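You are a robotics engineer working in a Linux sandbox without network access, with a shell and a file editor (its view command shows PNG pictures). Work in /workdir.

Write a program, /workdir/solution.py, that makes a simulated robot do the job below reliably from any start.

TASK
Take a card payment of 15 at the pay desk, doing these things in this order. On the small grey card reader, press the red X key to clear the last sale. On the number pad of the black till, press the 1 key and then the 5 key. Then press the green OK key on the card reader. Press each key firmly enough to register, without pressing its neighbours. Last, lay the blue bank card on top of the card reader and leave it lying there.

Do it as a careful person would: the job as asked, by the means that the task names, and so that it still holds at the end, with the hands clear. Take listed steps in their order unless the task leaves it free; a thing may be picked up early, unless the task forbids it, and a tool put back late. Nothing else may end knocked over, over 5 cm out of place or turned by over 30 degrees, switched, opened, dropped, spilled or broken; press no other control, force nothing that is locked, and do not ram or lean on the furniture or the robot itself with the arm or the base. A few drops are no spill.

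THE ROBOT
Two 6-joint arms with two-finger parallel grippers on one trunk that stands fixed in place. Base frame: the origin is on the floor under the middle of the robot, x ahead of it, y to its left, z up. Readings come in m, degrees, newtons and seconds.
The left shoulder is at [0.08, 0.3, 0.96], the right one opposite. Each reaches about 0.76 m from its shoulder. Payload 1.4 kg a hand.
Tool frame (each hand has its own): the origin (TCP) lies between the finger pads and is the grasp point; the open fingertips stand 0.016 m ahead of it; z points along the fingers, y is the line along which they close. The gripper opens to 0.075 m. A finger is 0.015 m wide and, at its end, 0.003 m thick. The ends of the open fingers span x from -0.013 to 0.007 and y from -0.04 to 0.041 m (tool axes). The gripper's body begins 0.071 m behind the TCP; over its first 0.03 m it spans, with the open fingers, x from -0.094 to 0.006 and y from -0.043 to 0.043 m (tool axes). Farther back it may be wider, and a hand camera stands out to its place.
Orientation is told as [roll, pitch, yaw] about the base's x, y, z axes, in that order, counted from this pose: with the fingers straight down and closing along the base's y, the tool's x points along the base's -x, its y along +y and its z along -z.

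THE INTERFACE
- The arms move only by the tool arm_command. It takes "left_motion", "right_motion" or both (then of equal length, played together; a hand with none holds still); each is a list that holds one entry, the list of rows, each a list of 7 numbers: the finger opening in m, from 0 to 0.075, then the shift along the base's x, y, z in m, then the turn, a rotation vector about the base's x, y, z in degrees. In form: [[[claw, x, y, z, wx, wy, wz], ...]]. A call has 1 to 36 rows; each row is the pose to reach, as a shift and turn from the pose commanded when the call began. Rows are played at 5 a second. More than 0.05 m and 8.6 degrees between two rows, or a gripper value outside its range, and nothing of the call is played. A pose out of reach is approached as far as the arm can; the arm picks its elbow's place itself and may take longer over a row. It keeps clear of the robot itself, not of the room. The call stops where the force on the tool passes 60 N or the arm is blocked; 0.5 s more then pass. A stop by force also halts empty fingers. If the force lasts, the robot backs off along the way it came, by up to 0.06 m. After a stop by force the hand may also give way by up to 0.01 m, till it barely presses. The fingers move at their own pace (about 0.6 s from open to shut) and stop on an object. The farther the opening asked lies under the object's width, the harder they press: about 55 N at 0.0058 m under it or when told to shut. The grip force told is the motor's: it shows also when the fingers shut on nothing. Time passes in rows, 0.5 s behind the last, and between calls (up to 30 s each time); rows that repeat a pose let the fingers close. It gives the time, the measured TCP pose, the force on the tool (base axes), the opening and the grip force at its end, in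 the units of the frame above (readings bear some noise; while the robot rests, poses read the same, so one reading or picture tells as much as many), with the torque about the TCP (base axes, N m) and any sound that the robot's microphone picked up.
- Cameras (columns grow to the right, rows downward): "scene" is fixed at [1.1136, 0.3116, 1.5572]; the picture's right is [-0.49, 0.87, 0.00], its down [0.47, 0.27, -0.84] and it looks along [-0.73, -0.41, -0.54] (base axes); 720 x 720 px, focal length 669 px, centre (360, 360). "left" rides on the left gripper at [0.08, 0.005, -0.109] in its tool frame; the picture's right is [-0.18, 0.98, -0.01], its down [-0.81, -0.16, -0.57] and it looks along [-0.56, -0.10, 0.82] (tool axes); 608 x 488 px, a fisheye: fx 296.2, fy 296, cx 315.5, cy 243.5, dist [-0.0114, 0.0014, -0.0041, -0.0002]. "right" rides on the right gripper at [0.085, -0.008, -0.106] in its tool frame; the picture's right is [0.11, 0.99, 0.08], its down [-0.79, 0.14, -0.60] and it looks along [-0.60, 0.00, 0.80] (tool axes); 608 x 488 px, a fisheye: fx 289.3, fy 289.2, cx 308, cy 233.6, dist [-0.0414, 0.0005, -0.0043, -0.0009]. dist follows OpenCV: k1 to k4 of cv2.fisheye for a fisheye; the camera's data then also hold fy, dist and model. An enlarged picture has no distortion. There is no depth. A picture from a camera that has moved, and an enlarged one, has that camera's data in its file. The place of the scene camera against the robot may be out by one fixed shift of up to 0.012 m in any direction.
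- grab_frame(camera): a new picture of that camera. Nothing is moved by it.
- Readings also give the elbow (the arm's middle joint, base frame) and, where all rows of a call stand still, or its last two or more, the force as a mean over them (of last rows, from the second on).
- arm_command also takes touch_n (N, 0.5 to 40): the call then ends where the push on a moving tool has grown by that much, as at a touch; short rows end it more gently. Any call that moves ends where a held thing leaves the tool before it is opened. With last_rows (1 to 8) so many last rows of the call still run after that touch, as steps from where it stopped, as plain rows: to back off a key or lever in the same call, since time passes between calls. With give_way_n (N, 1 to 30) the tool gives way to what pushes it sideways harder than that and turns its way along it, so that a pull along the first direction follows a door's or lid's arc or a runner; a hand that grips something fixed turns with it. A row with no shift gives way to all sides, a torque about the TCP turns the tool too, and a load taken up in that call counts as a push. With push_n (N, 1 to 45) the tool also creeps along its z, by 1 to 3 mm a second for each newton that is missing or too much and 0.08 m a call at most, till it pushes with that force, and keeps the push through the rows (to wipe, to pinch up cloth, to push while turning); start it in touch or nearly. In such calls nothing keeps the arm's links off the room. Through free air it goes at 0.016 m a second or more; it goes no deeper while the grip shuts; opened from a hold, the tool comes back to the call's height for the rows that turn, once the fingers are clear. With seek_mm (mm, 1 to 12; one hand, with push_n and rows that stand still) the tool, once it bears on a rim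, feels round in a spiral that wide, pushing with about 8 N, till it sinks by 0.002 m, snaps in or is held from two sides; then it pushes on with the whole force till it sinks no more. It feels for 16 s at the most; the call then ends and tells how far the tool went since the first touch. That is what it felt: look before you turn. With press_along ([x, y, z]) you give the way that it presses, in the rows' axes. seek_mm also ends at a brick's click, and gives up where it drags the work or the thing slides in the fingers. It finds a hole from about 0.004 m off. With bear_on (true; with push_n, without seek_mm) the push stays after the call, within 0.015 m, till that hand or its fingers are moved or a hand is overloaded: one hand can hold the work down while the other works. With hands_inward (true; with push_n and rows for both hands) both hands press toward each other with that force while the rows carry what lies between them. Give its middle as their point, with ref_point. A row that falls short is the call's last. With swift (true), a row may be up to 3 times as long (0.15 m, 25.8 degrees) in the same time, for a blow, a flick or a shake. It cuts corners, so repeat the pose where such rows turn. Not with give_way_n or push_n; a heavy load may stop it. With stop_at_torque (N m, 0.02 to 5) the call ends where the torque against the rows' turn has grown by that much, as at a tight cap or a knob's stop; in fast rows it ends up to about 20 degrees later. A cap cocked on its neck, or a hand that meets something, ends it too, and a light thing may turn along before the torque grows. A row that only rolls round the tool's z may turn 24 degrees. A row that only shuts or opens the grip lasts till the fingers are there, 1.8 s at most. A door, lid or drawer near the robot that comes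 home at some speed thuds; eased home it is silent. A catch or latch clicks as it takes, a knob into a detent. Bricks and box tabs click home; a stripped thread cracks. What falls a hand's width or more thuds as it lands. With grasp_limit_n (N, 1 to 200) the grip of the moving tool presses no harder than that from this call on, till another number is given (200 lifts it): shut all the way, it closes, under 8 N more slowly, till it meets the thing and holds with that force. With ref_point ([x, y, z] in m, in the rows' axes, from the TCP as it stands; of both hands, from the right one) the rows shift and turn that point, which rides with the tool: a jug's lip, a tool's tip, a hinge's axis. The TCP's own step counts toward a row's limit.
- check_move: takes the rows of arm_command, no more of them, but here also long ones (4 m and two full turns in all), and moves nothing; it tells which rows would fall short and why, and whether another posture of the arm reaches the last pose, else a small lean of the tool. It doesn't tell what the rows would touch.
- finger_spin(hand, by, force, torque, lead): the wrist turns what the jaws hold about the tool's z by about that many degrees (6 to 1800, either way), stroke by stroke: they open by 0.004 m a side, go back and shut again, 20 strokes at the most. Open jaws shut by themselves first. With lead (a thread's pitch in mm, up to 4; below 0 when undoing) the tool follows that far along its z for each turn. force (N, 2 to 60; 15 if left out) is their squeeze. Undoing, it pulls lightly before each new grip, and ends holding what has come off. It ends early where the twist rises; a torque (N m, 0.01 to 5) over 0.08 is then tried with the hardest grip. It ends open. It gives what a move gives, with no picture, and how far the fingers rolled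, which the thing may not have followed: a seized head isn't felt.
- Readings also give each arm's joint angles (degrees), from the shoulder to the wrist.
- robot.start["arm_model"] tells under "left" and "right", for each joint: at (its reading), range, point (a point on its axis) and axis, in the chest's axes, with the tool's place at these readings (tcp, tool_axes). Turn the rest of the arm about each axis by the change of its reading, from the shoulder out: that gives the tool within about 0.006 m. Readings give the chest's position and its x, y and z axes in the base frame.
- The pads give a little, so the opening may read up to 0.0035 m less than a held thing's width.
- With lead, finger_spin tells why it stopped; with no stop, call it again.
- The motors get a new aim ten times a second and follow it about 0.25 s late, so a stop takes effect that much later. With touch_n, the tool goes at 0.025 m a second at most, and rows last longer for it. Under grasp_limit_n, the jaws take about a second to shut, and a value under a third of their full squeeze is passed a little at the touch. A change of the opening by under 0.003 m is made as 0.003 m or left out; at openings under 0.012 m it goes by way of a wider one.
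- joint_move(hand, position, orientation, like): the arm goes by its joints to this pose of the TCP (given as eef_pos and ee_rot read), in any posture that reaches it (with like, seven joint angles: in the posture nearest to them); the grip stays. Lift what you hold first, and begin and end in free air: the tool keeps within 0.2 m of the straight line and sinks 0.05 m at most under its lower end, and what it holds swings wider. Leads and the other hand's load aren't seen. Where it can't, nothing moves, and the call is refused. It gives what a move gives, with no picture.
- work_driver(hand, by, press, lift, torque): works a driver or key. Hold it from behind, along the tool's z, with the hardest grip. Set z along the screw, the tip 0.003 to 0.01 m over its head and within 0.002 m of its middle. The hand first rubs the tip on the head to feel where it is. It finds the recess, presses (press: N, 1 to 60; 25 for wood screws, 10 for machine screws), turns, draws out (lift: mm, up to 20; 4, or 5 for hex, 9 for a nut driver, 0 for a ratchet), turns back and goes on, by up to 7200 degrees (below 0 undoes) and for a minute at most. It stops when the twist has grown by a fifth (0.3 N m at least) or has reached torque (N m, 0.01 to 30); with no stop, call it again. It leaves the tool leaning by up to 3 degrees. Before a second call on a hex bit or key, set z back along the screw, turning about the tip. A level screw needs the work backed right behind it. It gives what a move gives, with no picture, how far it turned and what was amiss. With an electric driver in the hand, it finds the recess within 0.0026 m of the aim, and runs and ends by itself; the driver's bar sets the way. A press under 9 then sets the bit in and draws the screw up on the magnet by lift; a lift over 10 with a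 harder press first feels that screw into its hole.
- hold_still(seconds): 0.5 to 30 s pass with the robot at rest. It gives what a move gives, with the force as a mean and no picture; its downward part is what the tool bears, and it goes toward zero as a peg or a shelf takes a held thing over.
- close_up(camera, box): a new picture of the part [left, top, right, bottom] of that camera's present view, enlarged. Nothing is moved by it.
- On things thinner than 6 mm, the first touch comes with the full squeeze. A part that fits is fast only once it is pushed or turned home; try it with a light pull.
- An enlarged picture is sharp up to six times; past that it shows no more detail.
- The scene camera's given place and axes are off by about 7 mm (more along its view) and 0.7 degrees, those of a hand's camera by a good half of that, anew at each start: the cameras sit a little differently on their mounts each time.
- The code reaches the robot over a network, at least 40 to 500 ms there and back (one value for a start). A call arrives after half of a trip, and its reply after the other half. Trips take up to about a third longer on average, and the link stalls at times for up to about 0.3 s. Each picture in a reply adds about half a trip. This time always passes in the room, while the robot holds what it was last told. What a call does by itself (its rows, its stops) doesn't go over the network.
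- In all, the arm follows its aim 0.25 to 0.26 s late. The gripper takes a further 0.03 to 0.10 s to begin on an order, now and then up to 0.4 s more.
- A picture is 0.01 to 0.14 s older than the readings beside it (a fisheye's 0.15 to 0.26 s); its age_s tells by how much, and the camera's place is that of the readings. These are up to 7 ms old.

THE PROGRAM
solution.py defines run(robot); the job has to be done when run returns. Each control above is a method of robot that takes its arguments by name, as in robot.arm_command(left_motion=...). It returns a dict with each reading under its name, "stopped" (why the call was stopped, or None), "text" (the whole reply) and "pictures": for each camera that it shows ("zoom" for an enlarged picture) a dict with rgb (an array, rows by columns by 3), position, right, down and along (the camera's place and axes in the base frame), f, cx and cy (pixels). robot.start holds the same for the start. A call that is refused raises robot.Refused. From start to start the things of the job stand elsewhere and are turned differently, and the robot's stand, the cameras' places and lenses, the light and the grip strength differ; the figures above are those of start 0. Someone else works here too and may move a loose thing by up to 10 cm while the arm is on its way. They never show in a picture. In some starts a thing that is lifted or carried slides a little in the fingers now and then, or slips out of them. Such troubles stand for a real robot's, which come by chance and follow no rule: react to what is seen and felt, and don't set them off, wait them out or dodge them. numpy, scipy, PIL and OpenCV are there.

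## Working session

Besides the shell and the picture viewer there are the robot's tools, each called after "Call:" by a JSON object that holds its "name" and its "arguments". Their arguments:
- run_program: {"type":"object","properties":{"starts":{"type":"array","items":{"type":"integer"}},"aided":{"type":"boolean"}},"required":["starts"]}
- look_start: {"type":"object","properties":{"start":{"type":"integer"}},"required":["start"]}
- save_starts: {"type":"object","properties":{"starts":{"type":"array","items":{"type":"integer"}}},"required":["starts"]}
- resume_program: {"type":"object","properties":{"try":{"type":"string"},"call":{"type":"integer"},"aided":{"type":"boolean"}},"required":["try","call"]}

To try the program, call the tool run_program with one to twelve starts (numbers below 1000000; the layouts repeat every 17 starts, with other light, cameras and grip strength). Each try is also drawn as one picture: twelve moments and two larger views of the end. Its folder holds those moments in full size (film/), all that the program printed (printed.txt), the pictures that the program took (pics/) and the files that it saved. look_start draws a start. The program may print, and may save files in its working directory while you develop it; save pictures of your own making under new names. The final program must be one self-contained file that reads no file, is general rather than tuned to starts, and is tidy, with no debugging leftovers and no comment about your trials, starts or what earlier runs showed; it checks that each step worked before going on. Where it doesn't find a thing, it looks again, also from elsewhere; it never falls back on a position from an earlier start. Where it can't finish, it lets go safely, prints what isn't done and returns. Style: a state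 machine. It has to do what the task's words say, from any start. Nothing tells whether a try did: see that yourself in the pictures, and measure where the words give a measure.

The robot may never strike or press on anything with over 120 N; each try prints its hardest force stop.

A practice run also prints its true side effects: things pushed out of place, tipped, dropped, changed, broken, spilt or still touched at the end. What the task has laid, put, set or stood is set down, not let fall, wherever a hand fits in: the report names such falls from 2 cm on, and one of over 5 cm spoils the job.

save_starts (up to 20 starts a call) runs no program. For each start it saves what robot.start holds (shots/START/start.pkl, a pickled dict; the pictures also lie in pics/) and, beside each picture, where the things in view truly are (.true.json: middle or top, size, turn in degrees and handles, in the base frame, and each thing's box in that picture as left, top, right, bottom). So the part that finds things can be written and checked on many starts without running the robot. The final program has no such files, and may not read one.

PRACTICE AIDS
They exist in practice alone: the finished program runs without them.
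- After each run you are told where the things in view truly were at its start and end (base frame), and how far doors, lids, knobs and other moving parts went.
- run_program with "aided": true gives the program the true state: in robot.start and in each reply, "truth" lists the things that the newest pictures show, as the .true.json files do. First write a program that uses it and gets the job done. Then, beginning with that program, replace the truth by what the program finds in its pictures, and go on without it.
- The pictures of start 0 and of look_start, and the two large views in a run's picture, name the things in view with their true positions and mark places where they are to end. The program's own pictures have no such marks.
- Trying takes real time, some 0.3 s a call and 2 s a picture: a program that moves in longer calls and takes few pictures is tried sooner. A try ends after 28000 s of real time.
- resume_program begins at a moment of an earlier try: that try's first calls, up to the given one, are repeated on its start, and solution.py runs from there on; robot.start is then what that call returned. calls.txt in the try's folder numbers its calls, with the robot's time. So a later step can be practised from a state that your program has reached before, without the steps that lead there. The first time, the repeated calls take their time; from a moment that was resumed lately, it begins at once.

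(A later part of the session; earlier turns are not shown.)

View /workdir/runs/056_start489120/film.png

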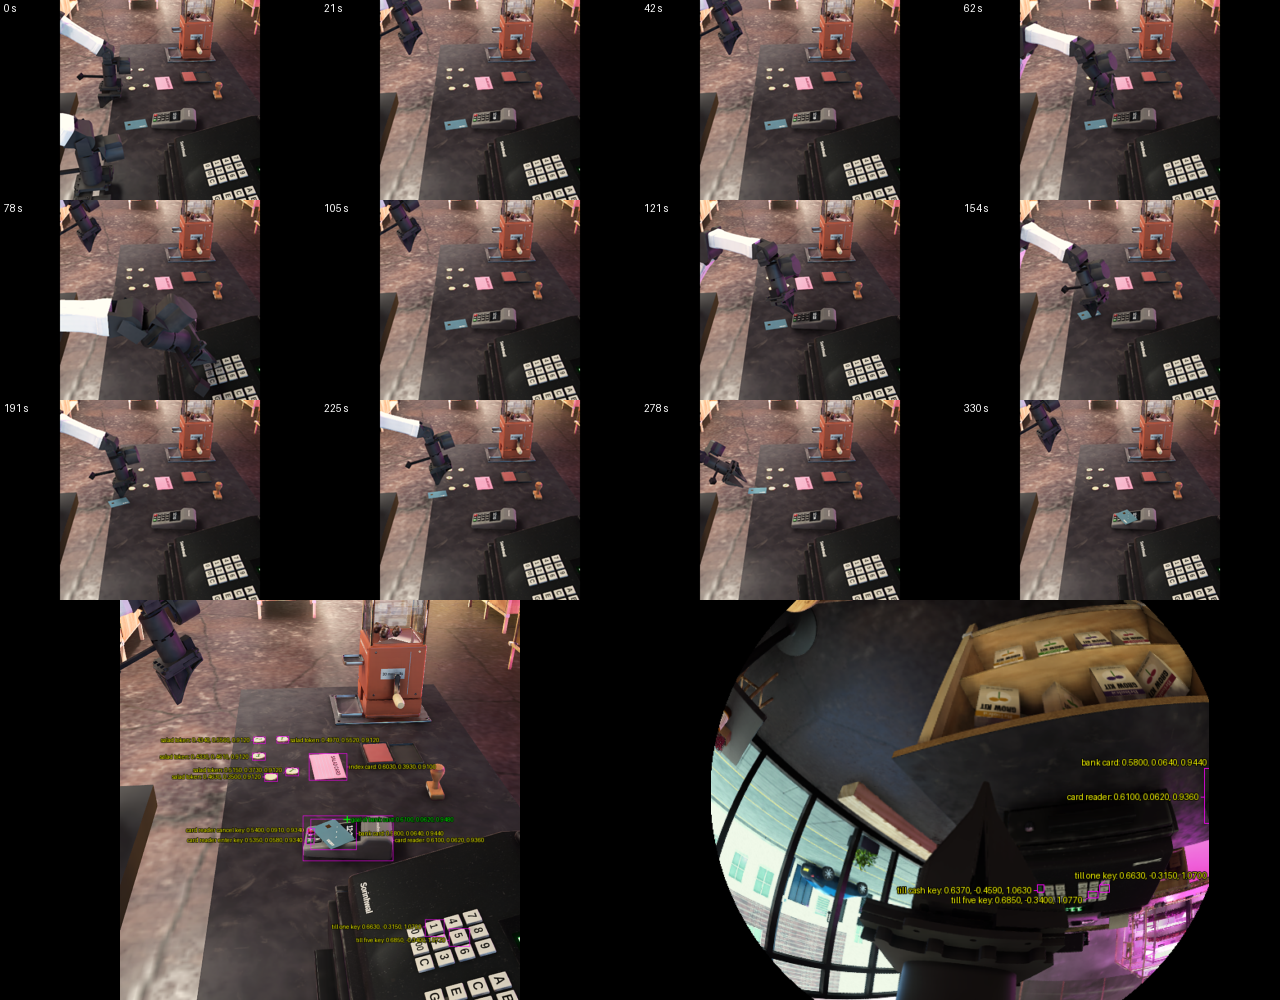

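View /workdir/dev/ends_056.png

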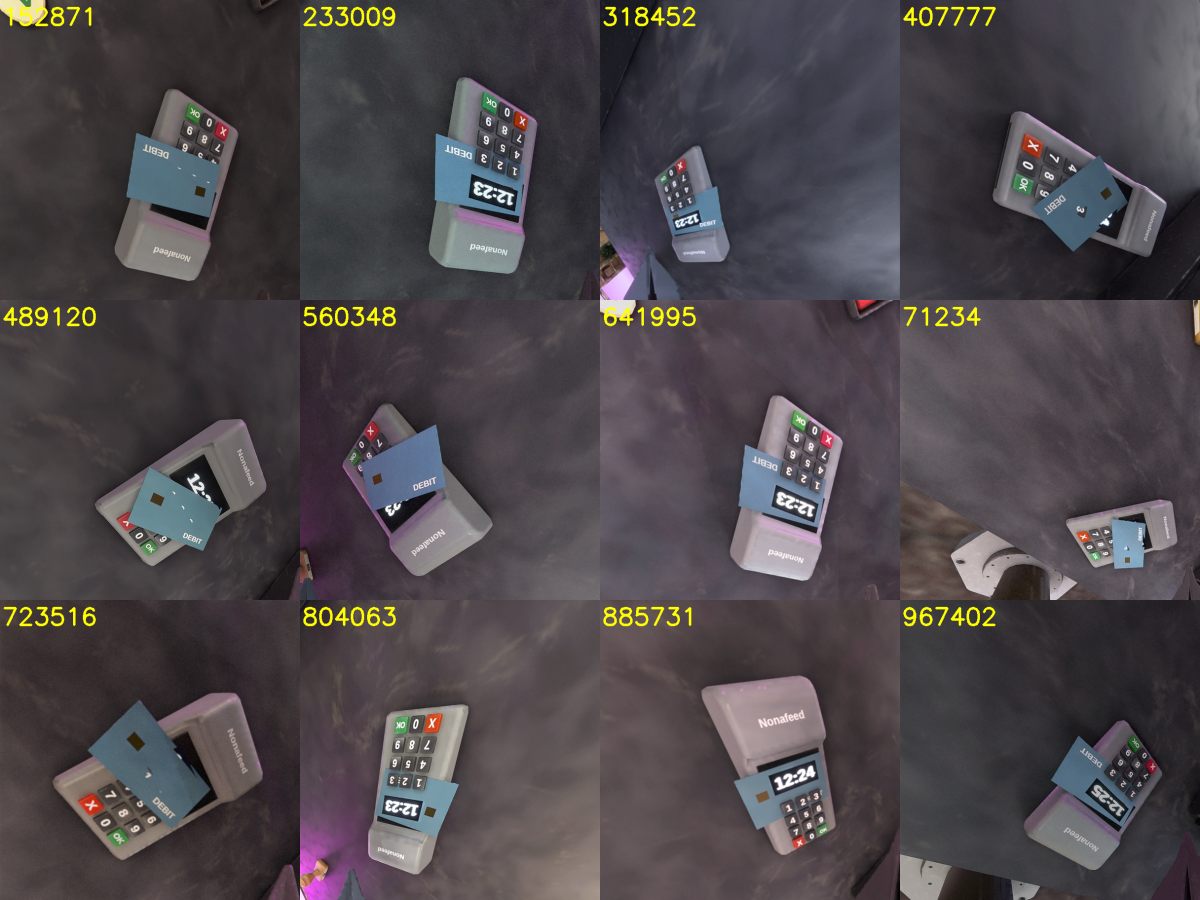

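View /workdir/dev/seq_967402.png

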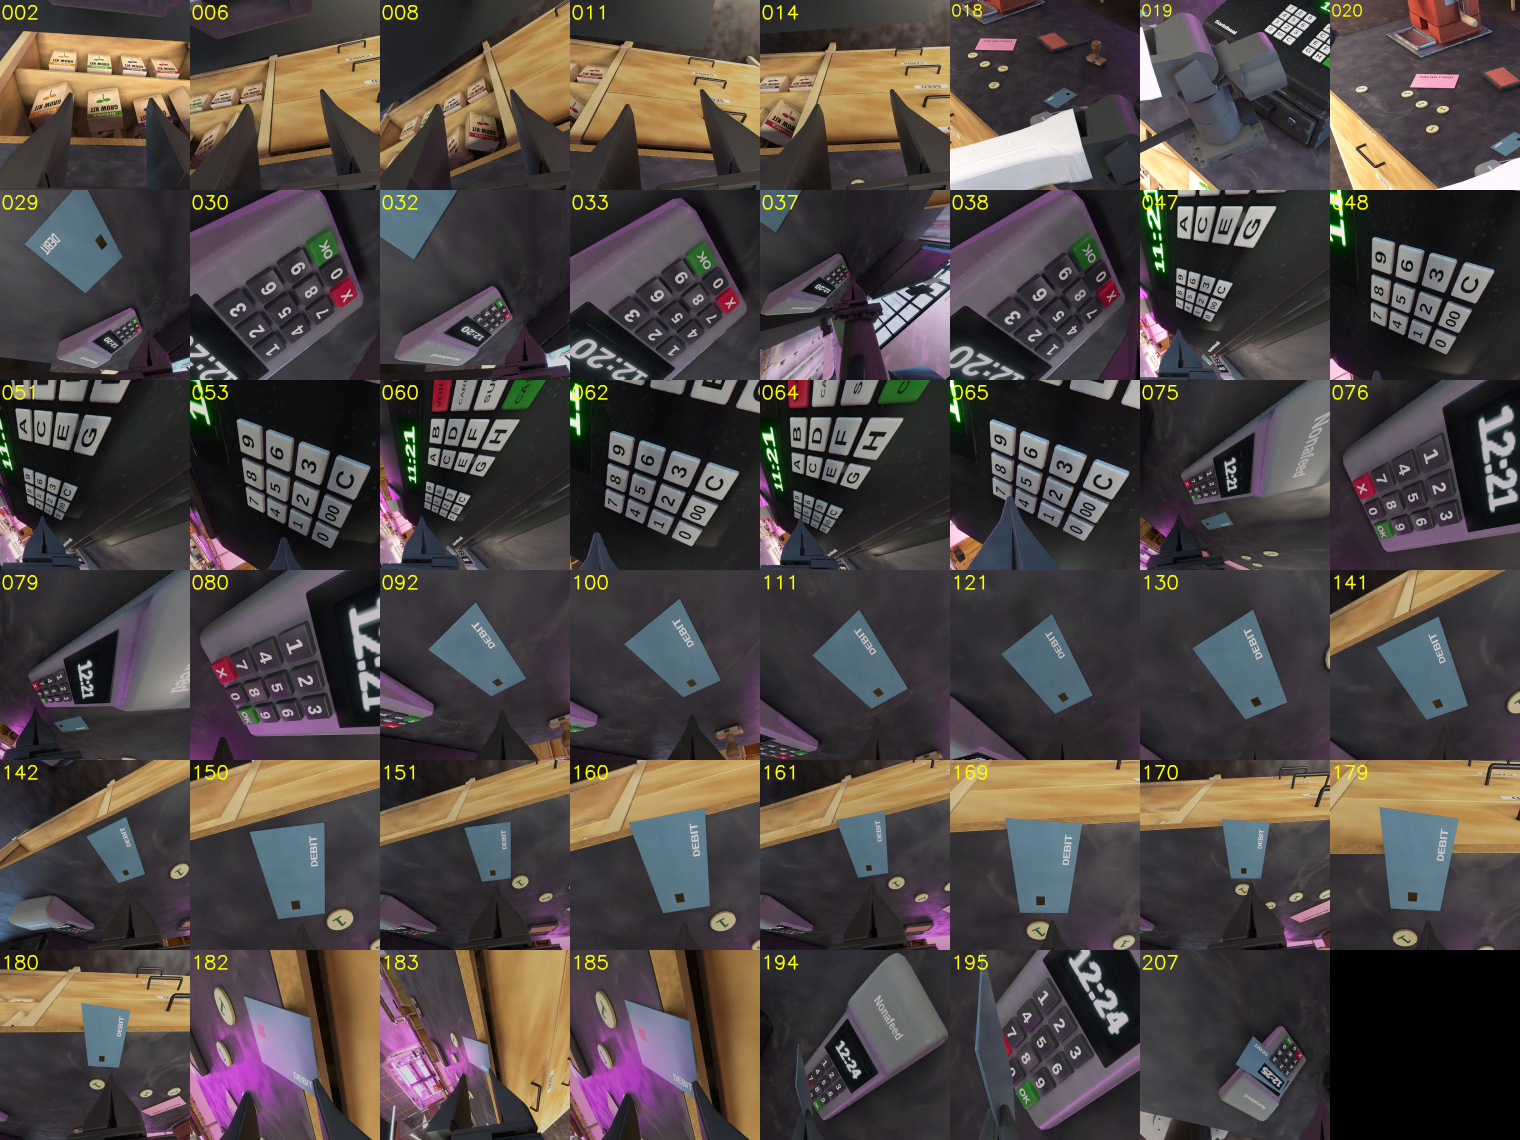

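View /workdir/dev/seq_723516.png

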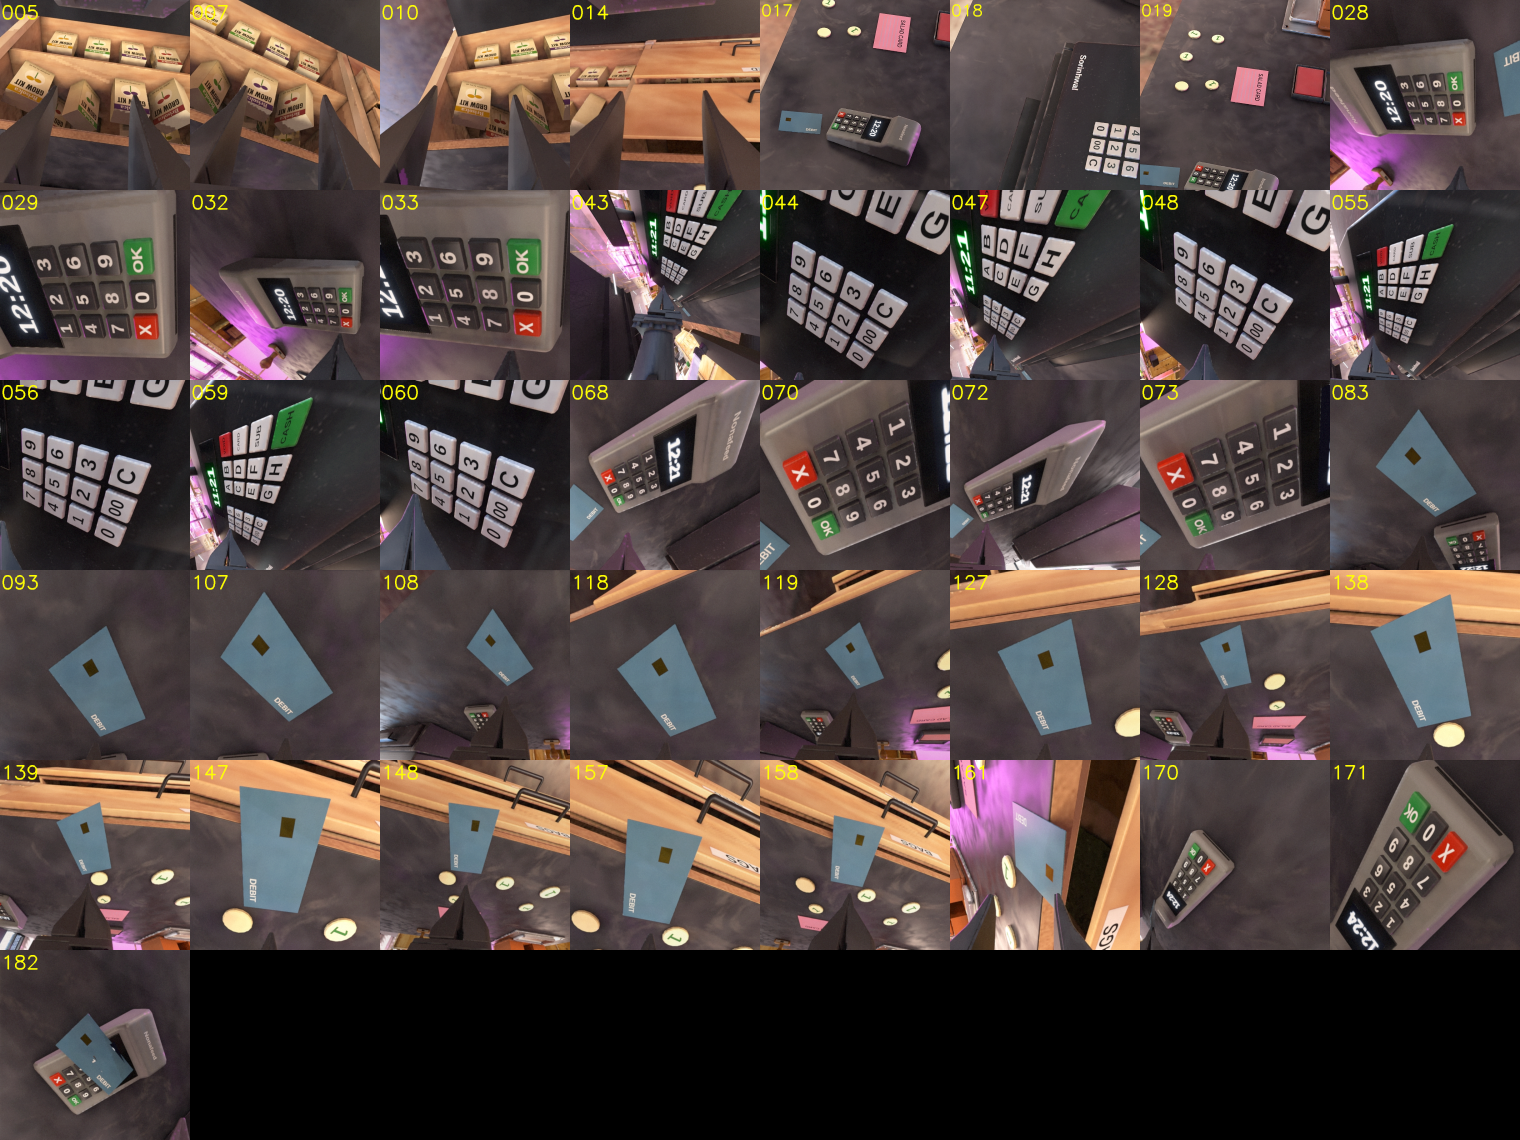

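```bash
cd /workdir && md5sum runs/05[456]_*/solution.py solution.py | cut -c1-8 | sort | uniq -c; grep -h Trouble runs/05[456]_*/printed.txt; grep -l Trouble runs/05[456]_*/printed.txt | wc -l; grep -nE "open\(|imread|imwrite|pickle|truth|np\.load|np\.save" solution.py; grep -nE "^(import|from) " solution.py
```

```text
     30 e3154ac6
Trouble while pressing 1 on the till: the till is not where it was seen before
Trouble while pressing 5 on the till: the till did not show clearly where it was expected
Trouble while pressing X on the card reader: the card reader is not where it was seen before
Trouble while sliding the card to the counter's edge: the card is not where it was expected
Trouble while sliding the card to the counter's edge: the card is not where it was expected
Trouble while pressing X on the card reader: the card reader is not where it was seen before
6
10:from collections import Counter
11:from contextlib import suppress
12:from dataclasses import dataclass
13:from enum import Enum
14:from itertools import product
16:import cv2
17:import numpy as np
18:from scipy import ndimage
19:from scipy.interpolate import RegularGridInterpolator
20:from scipy.optimize import least_squares
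21:from scipy.spatial import KDTree
22:from scipy.spatial.transform import Rotation
```

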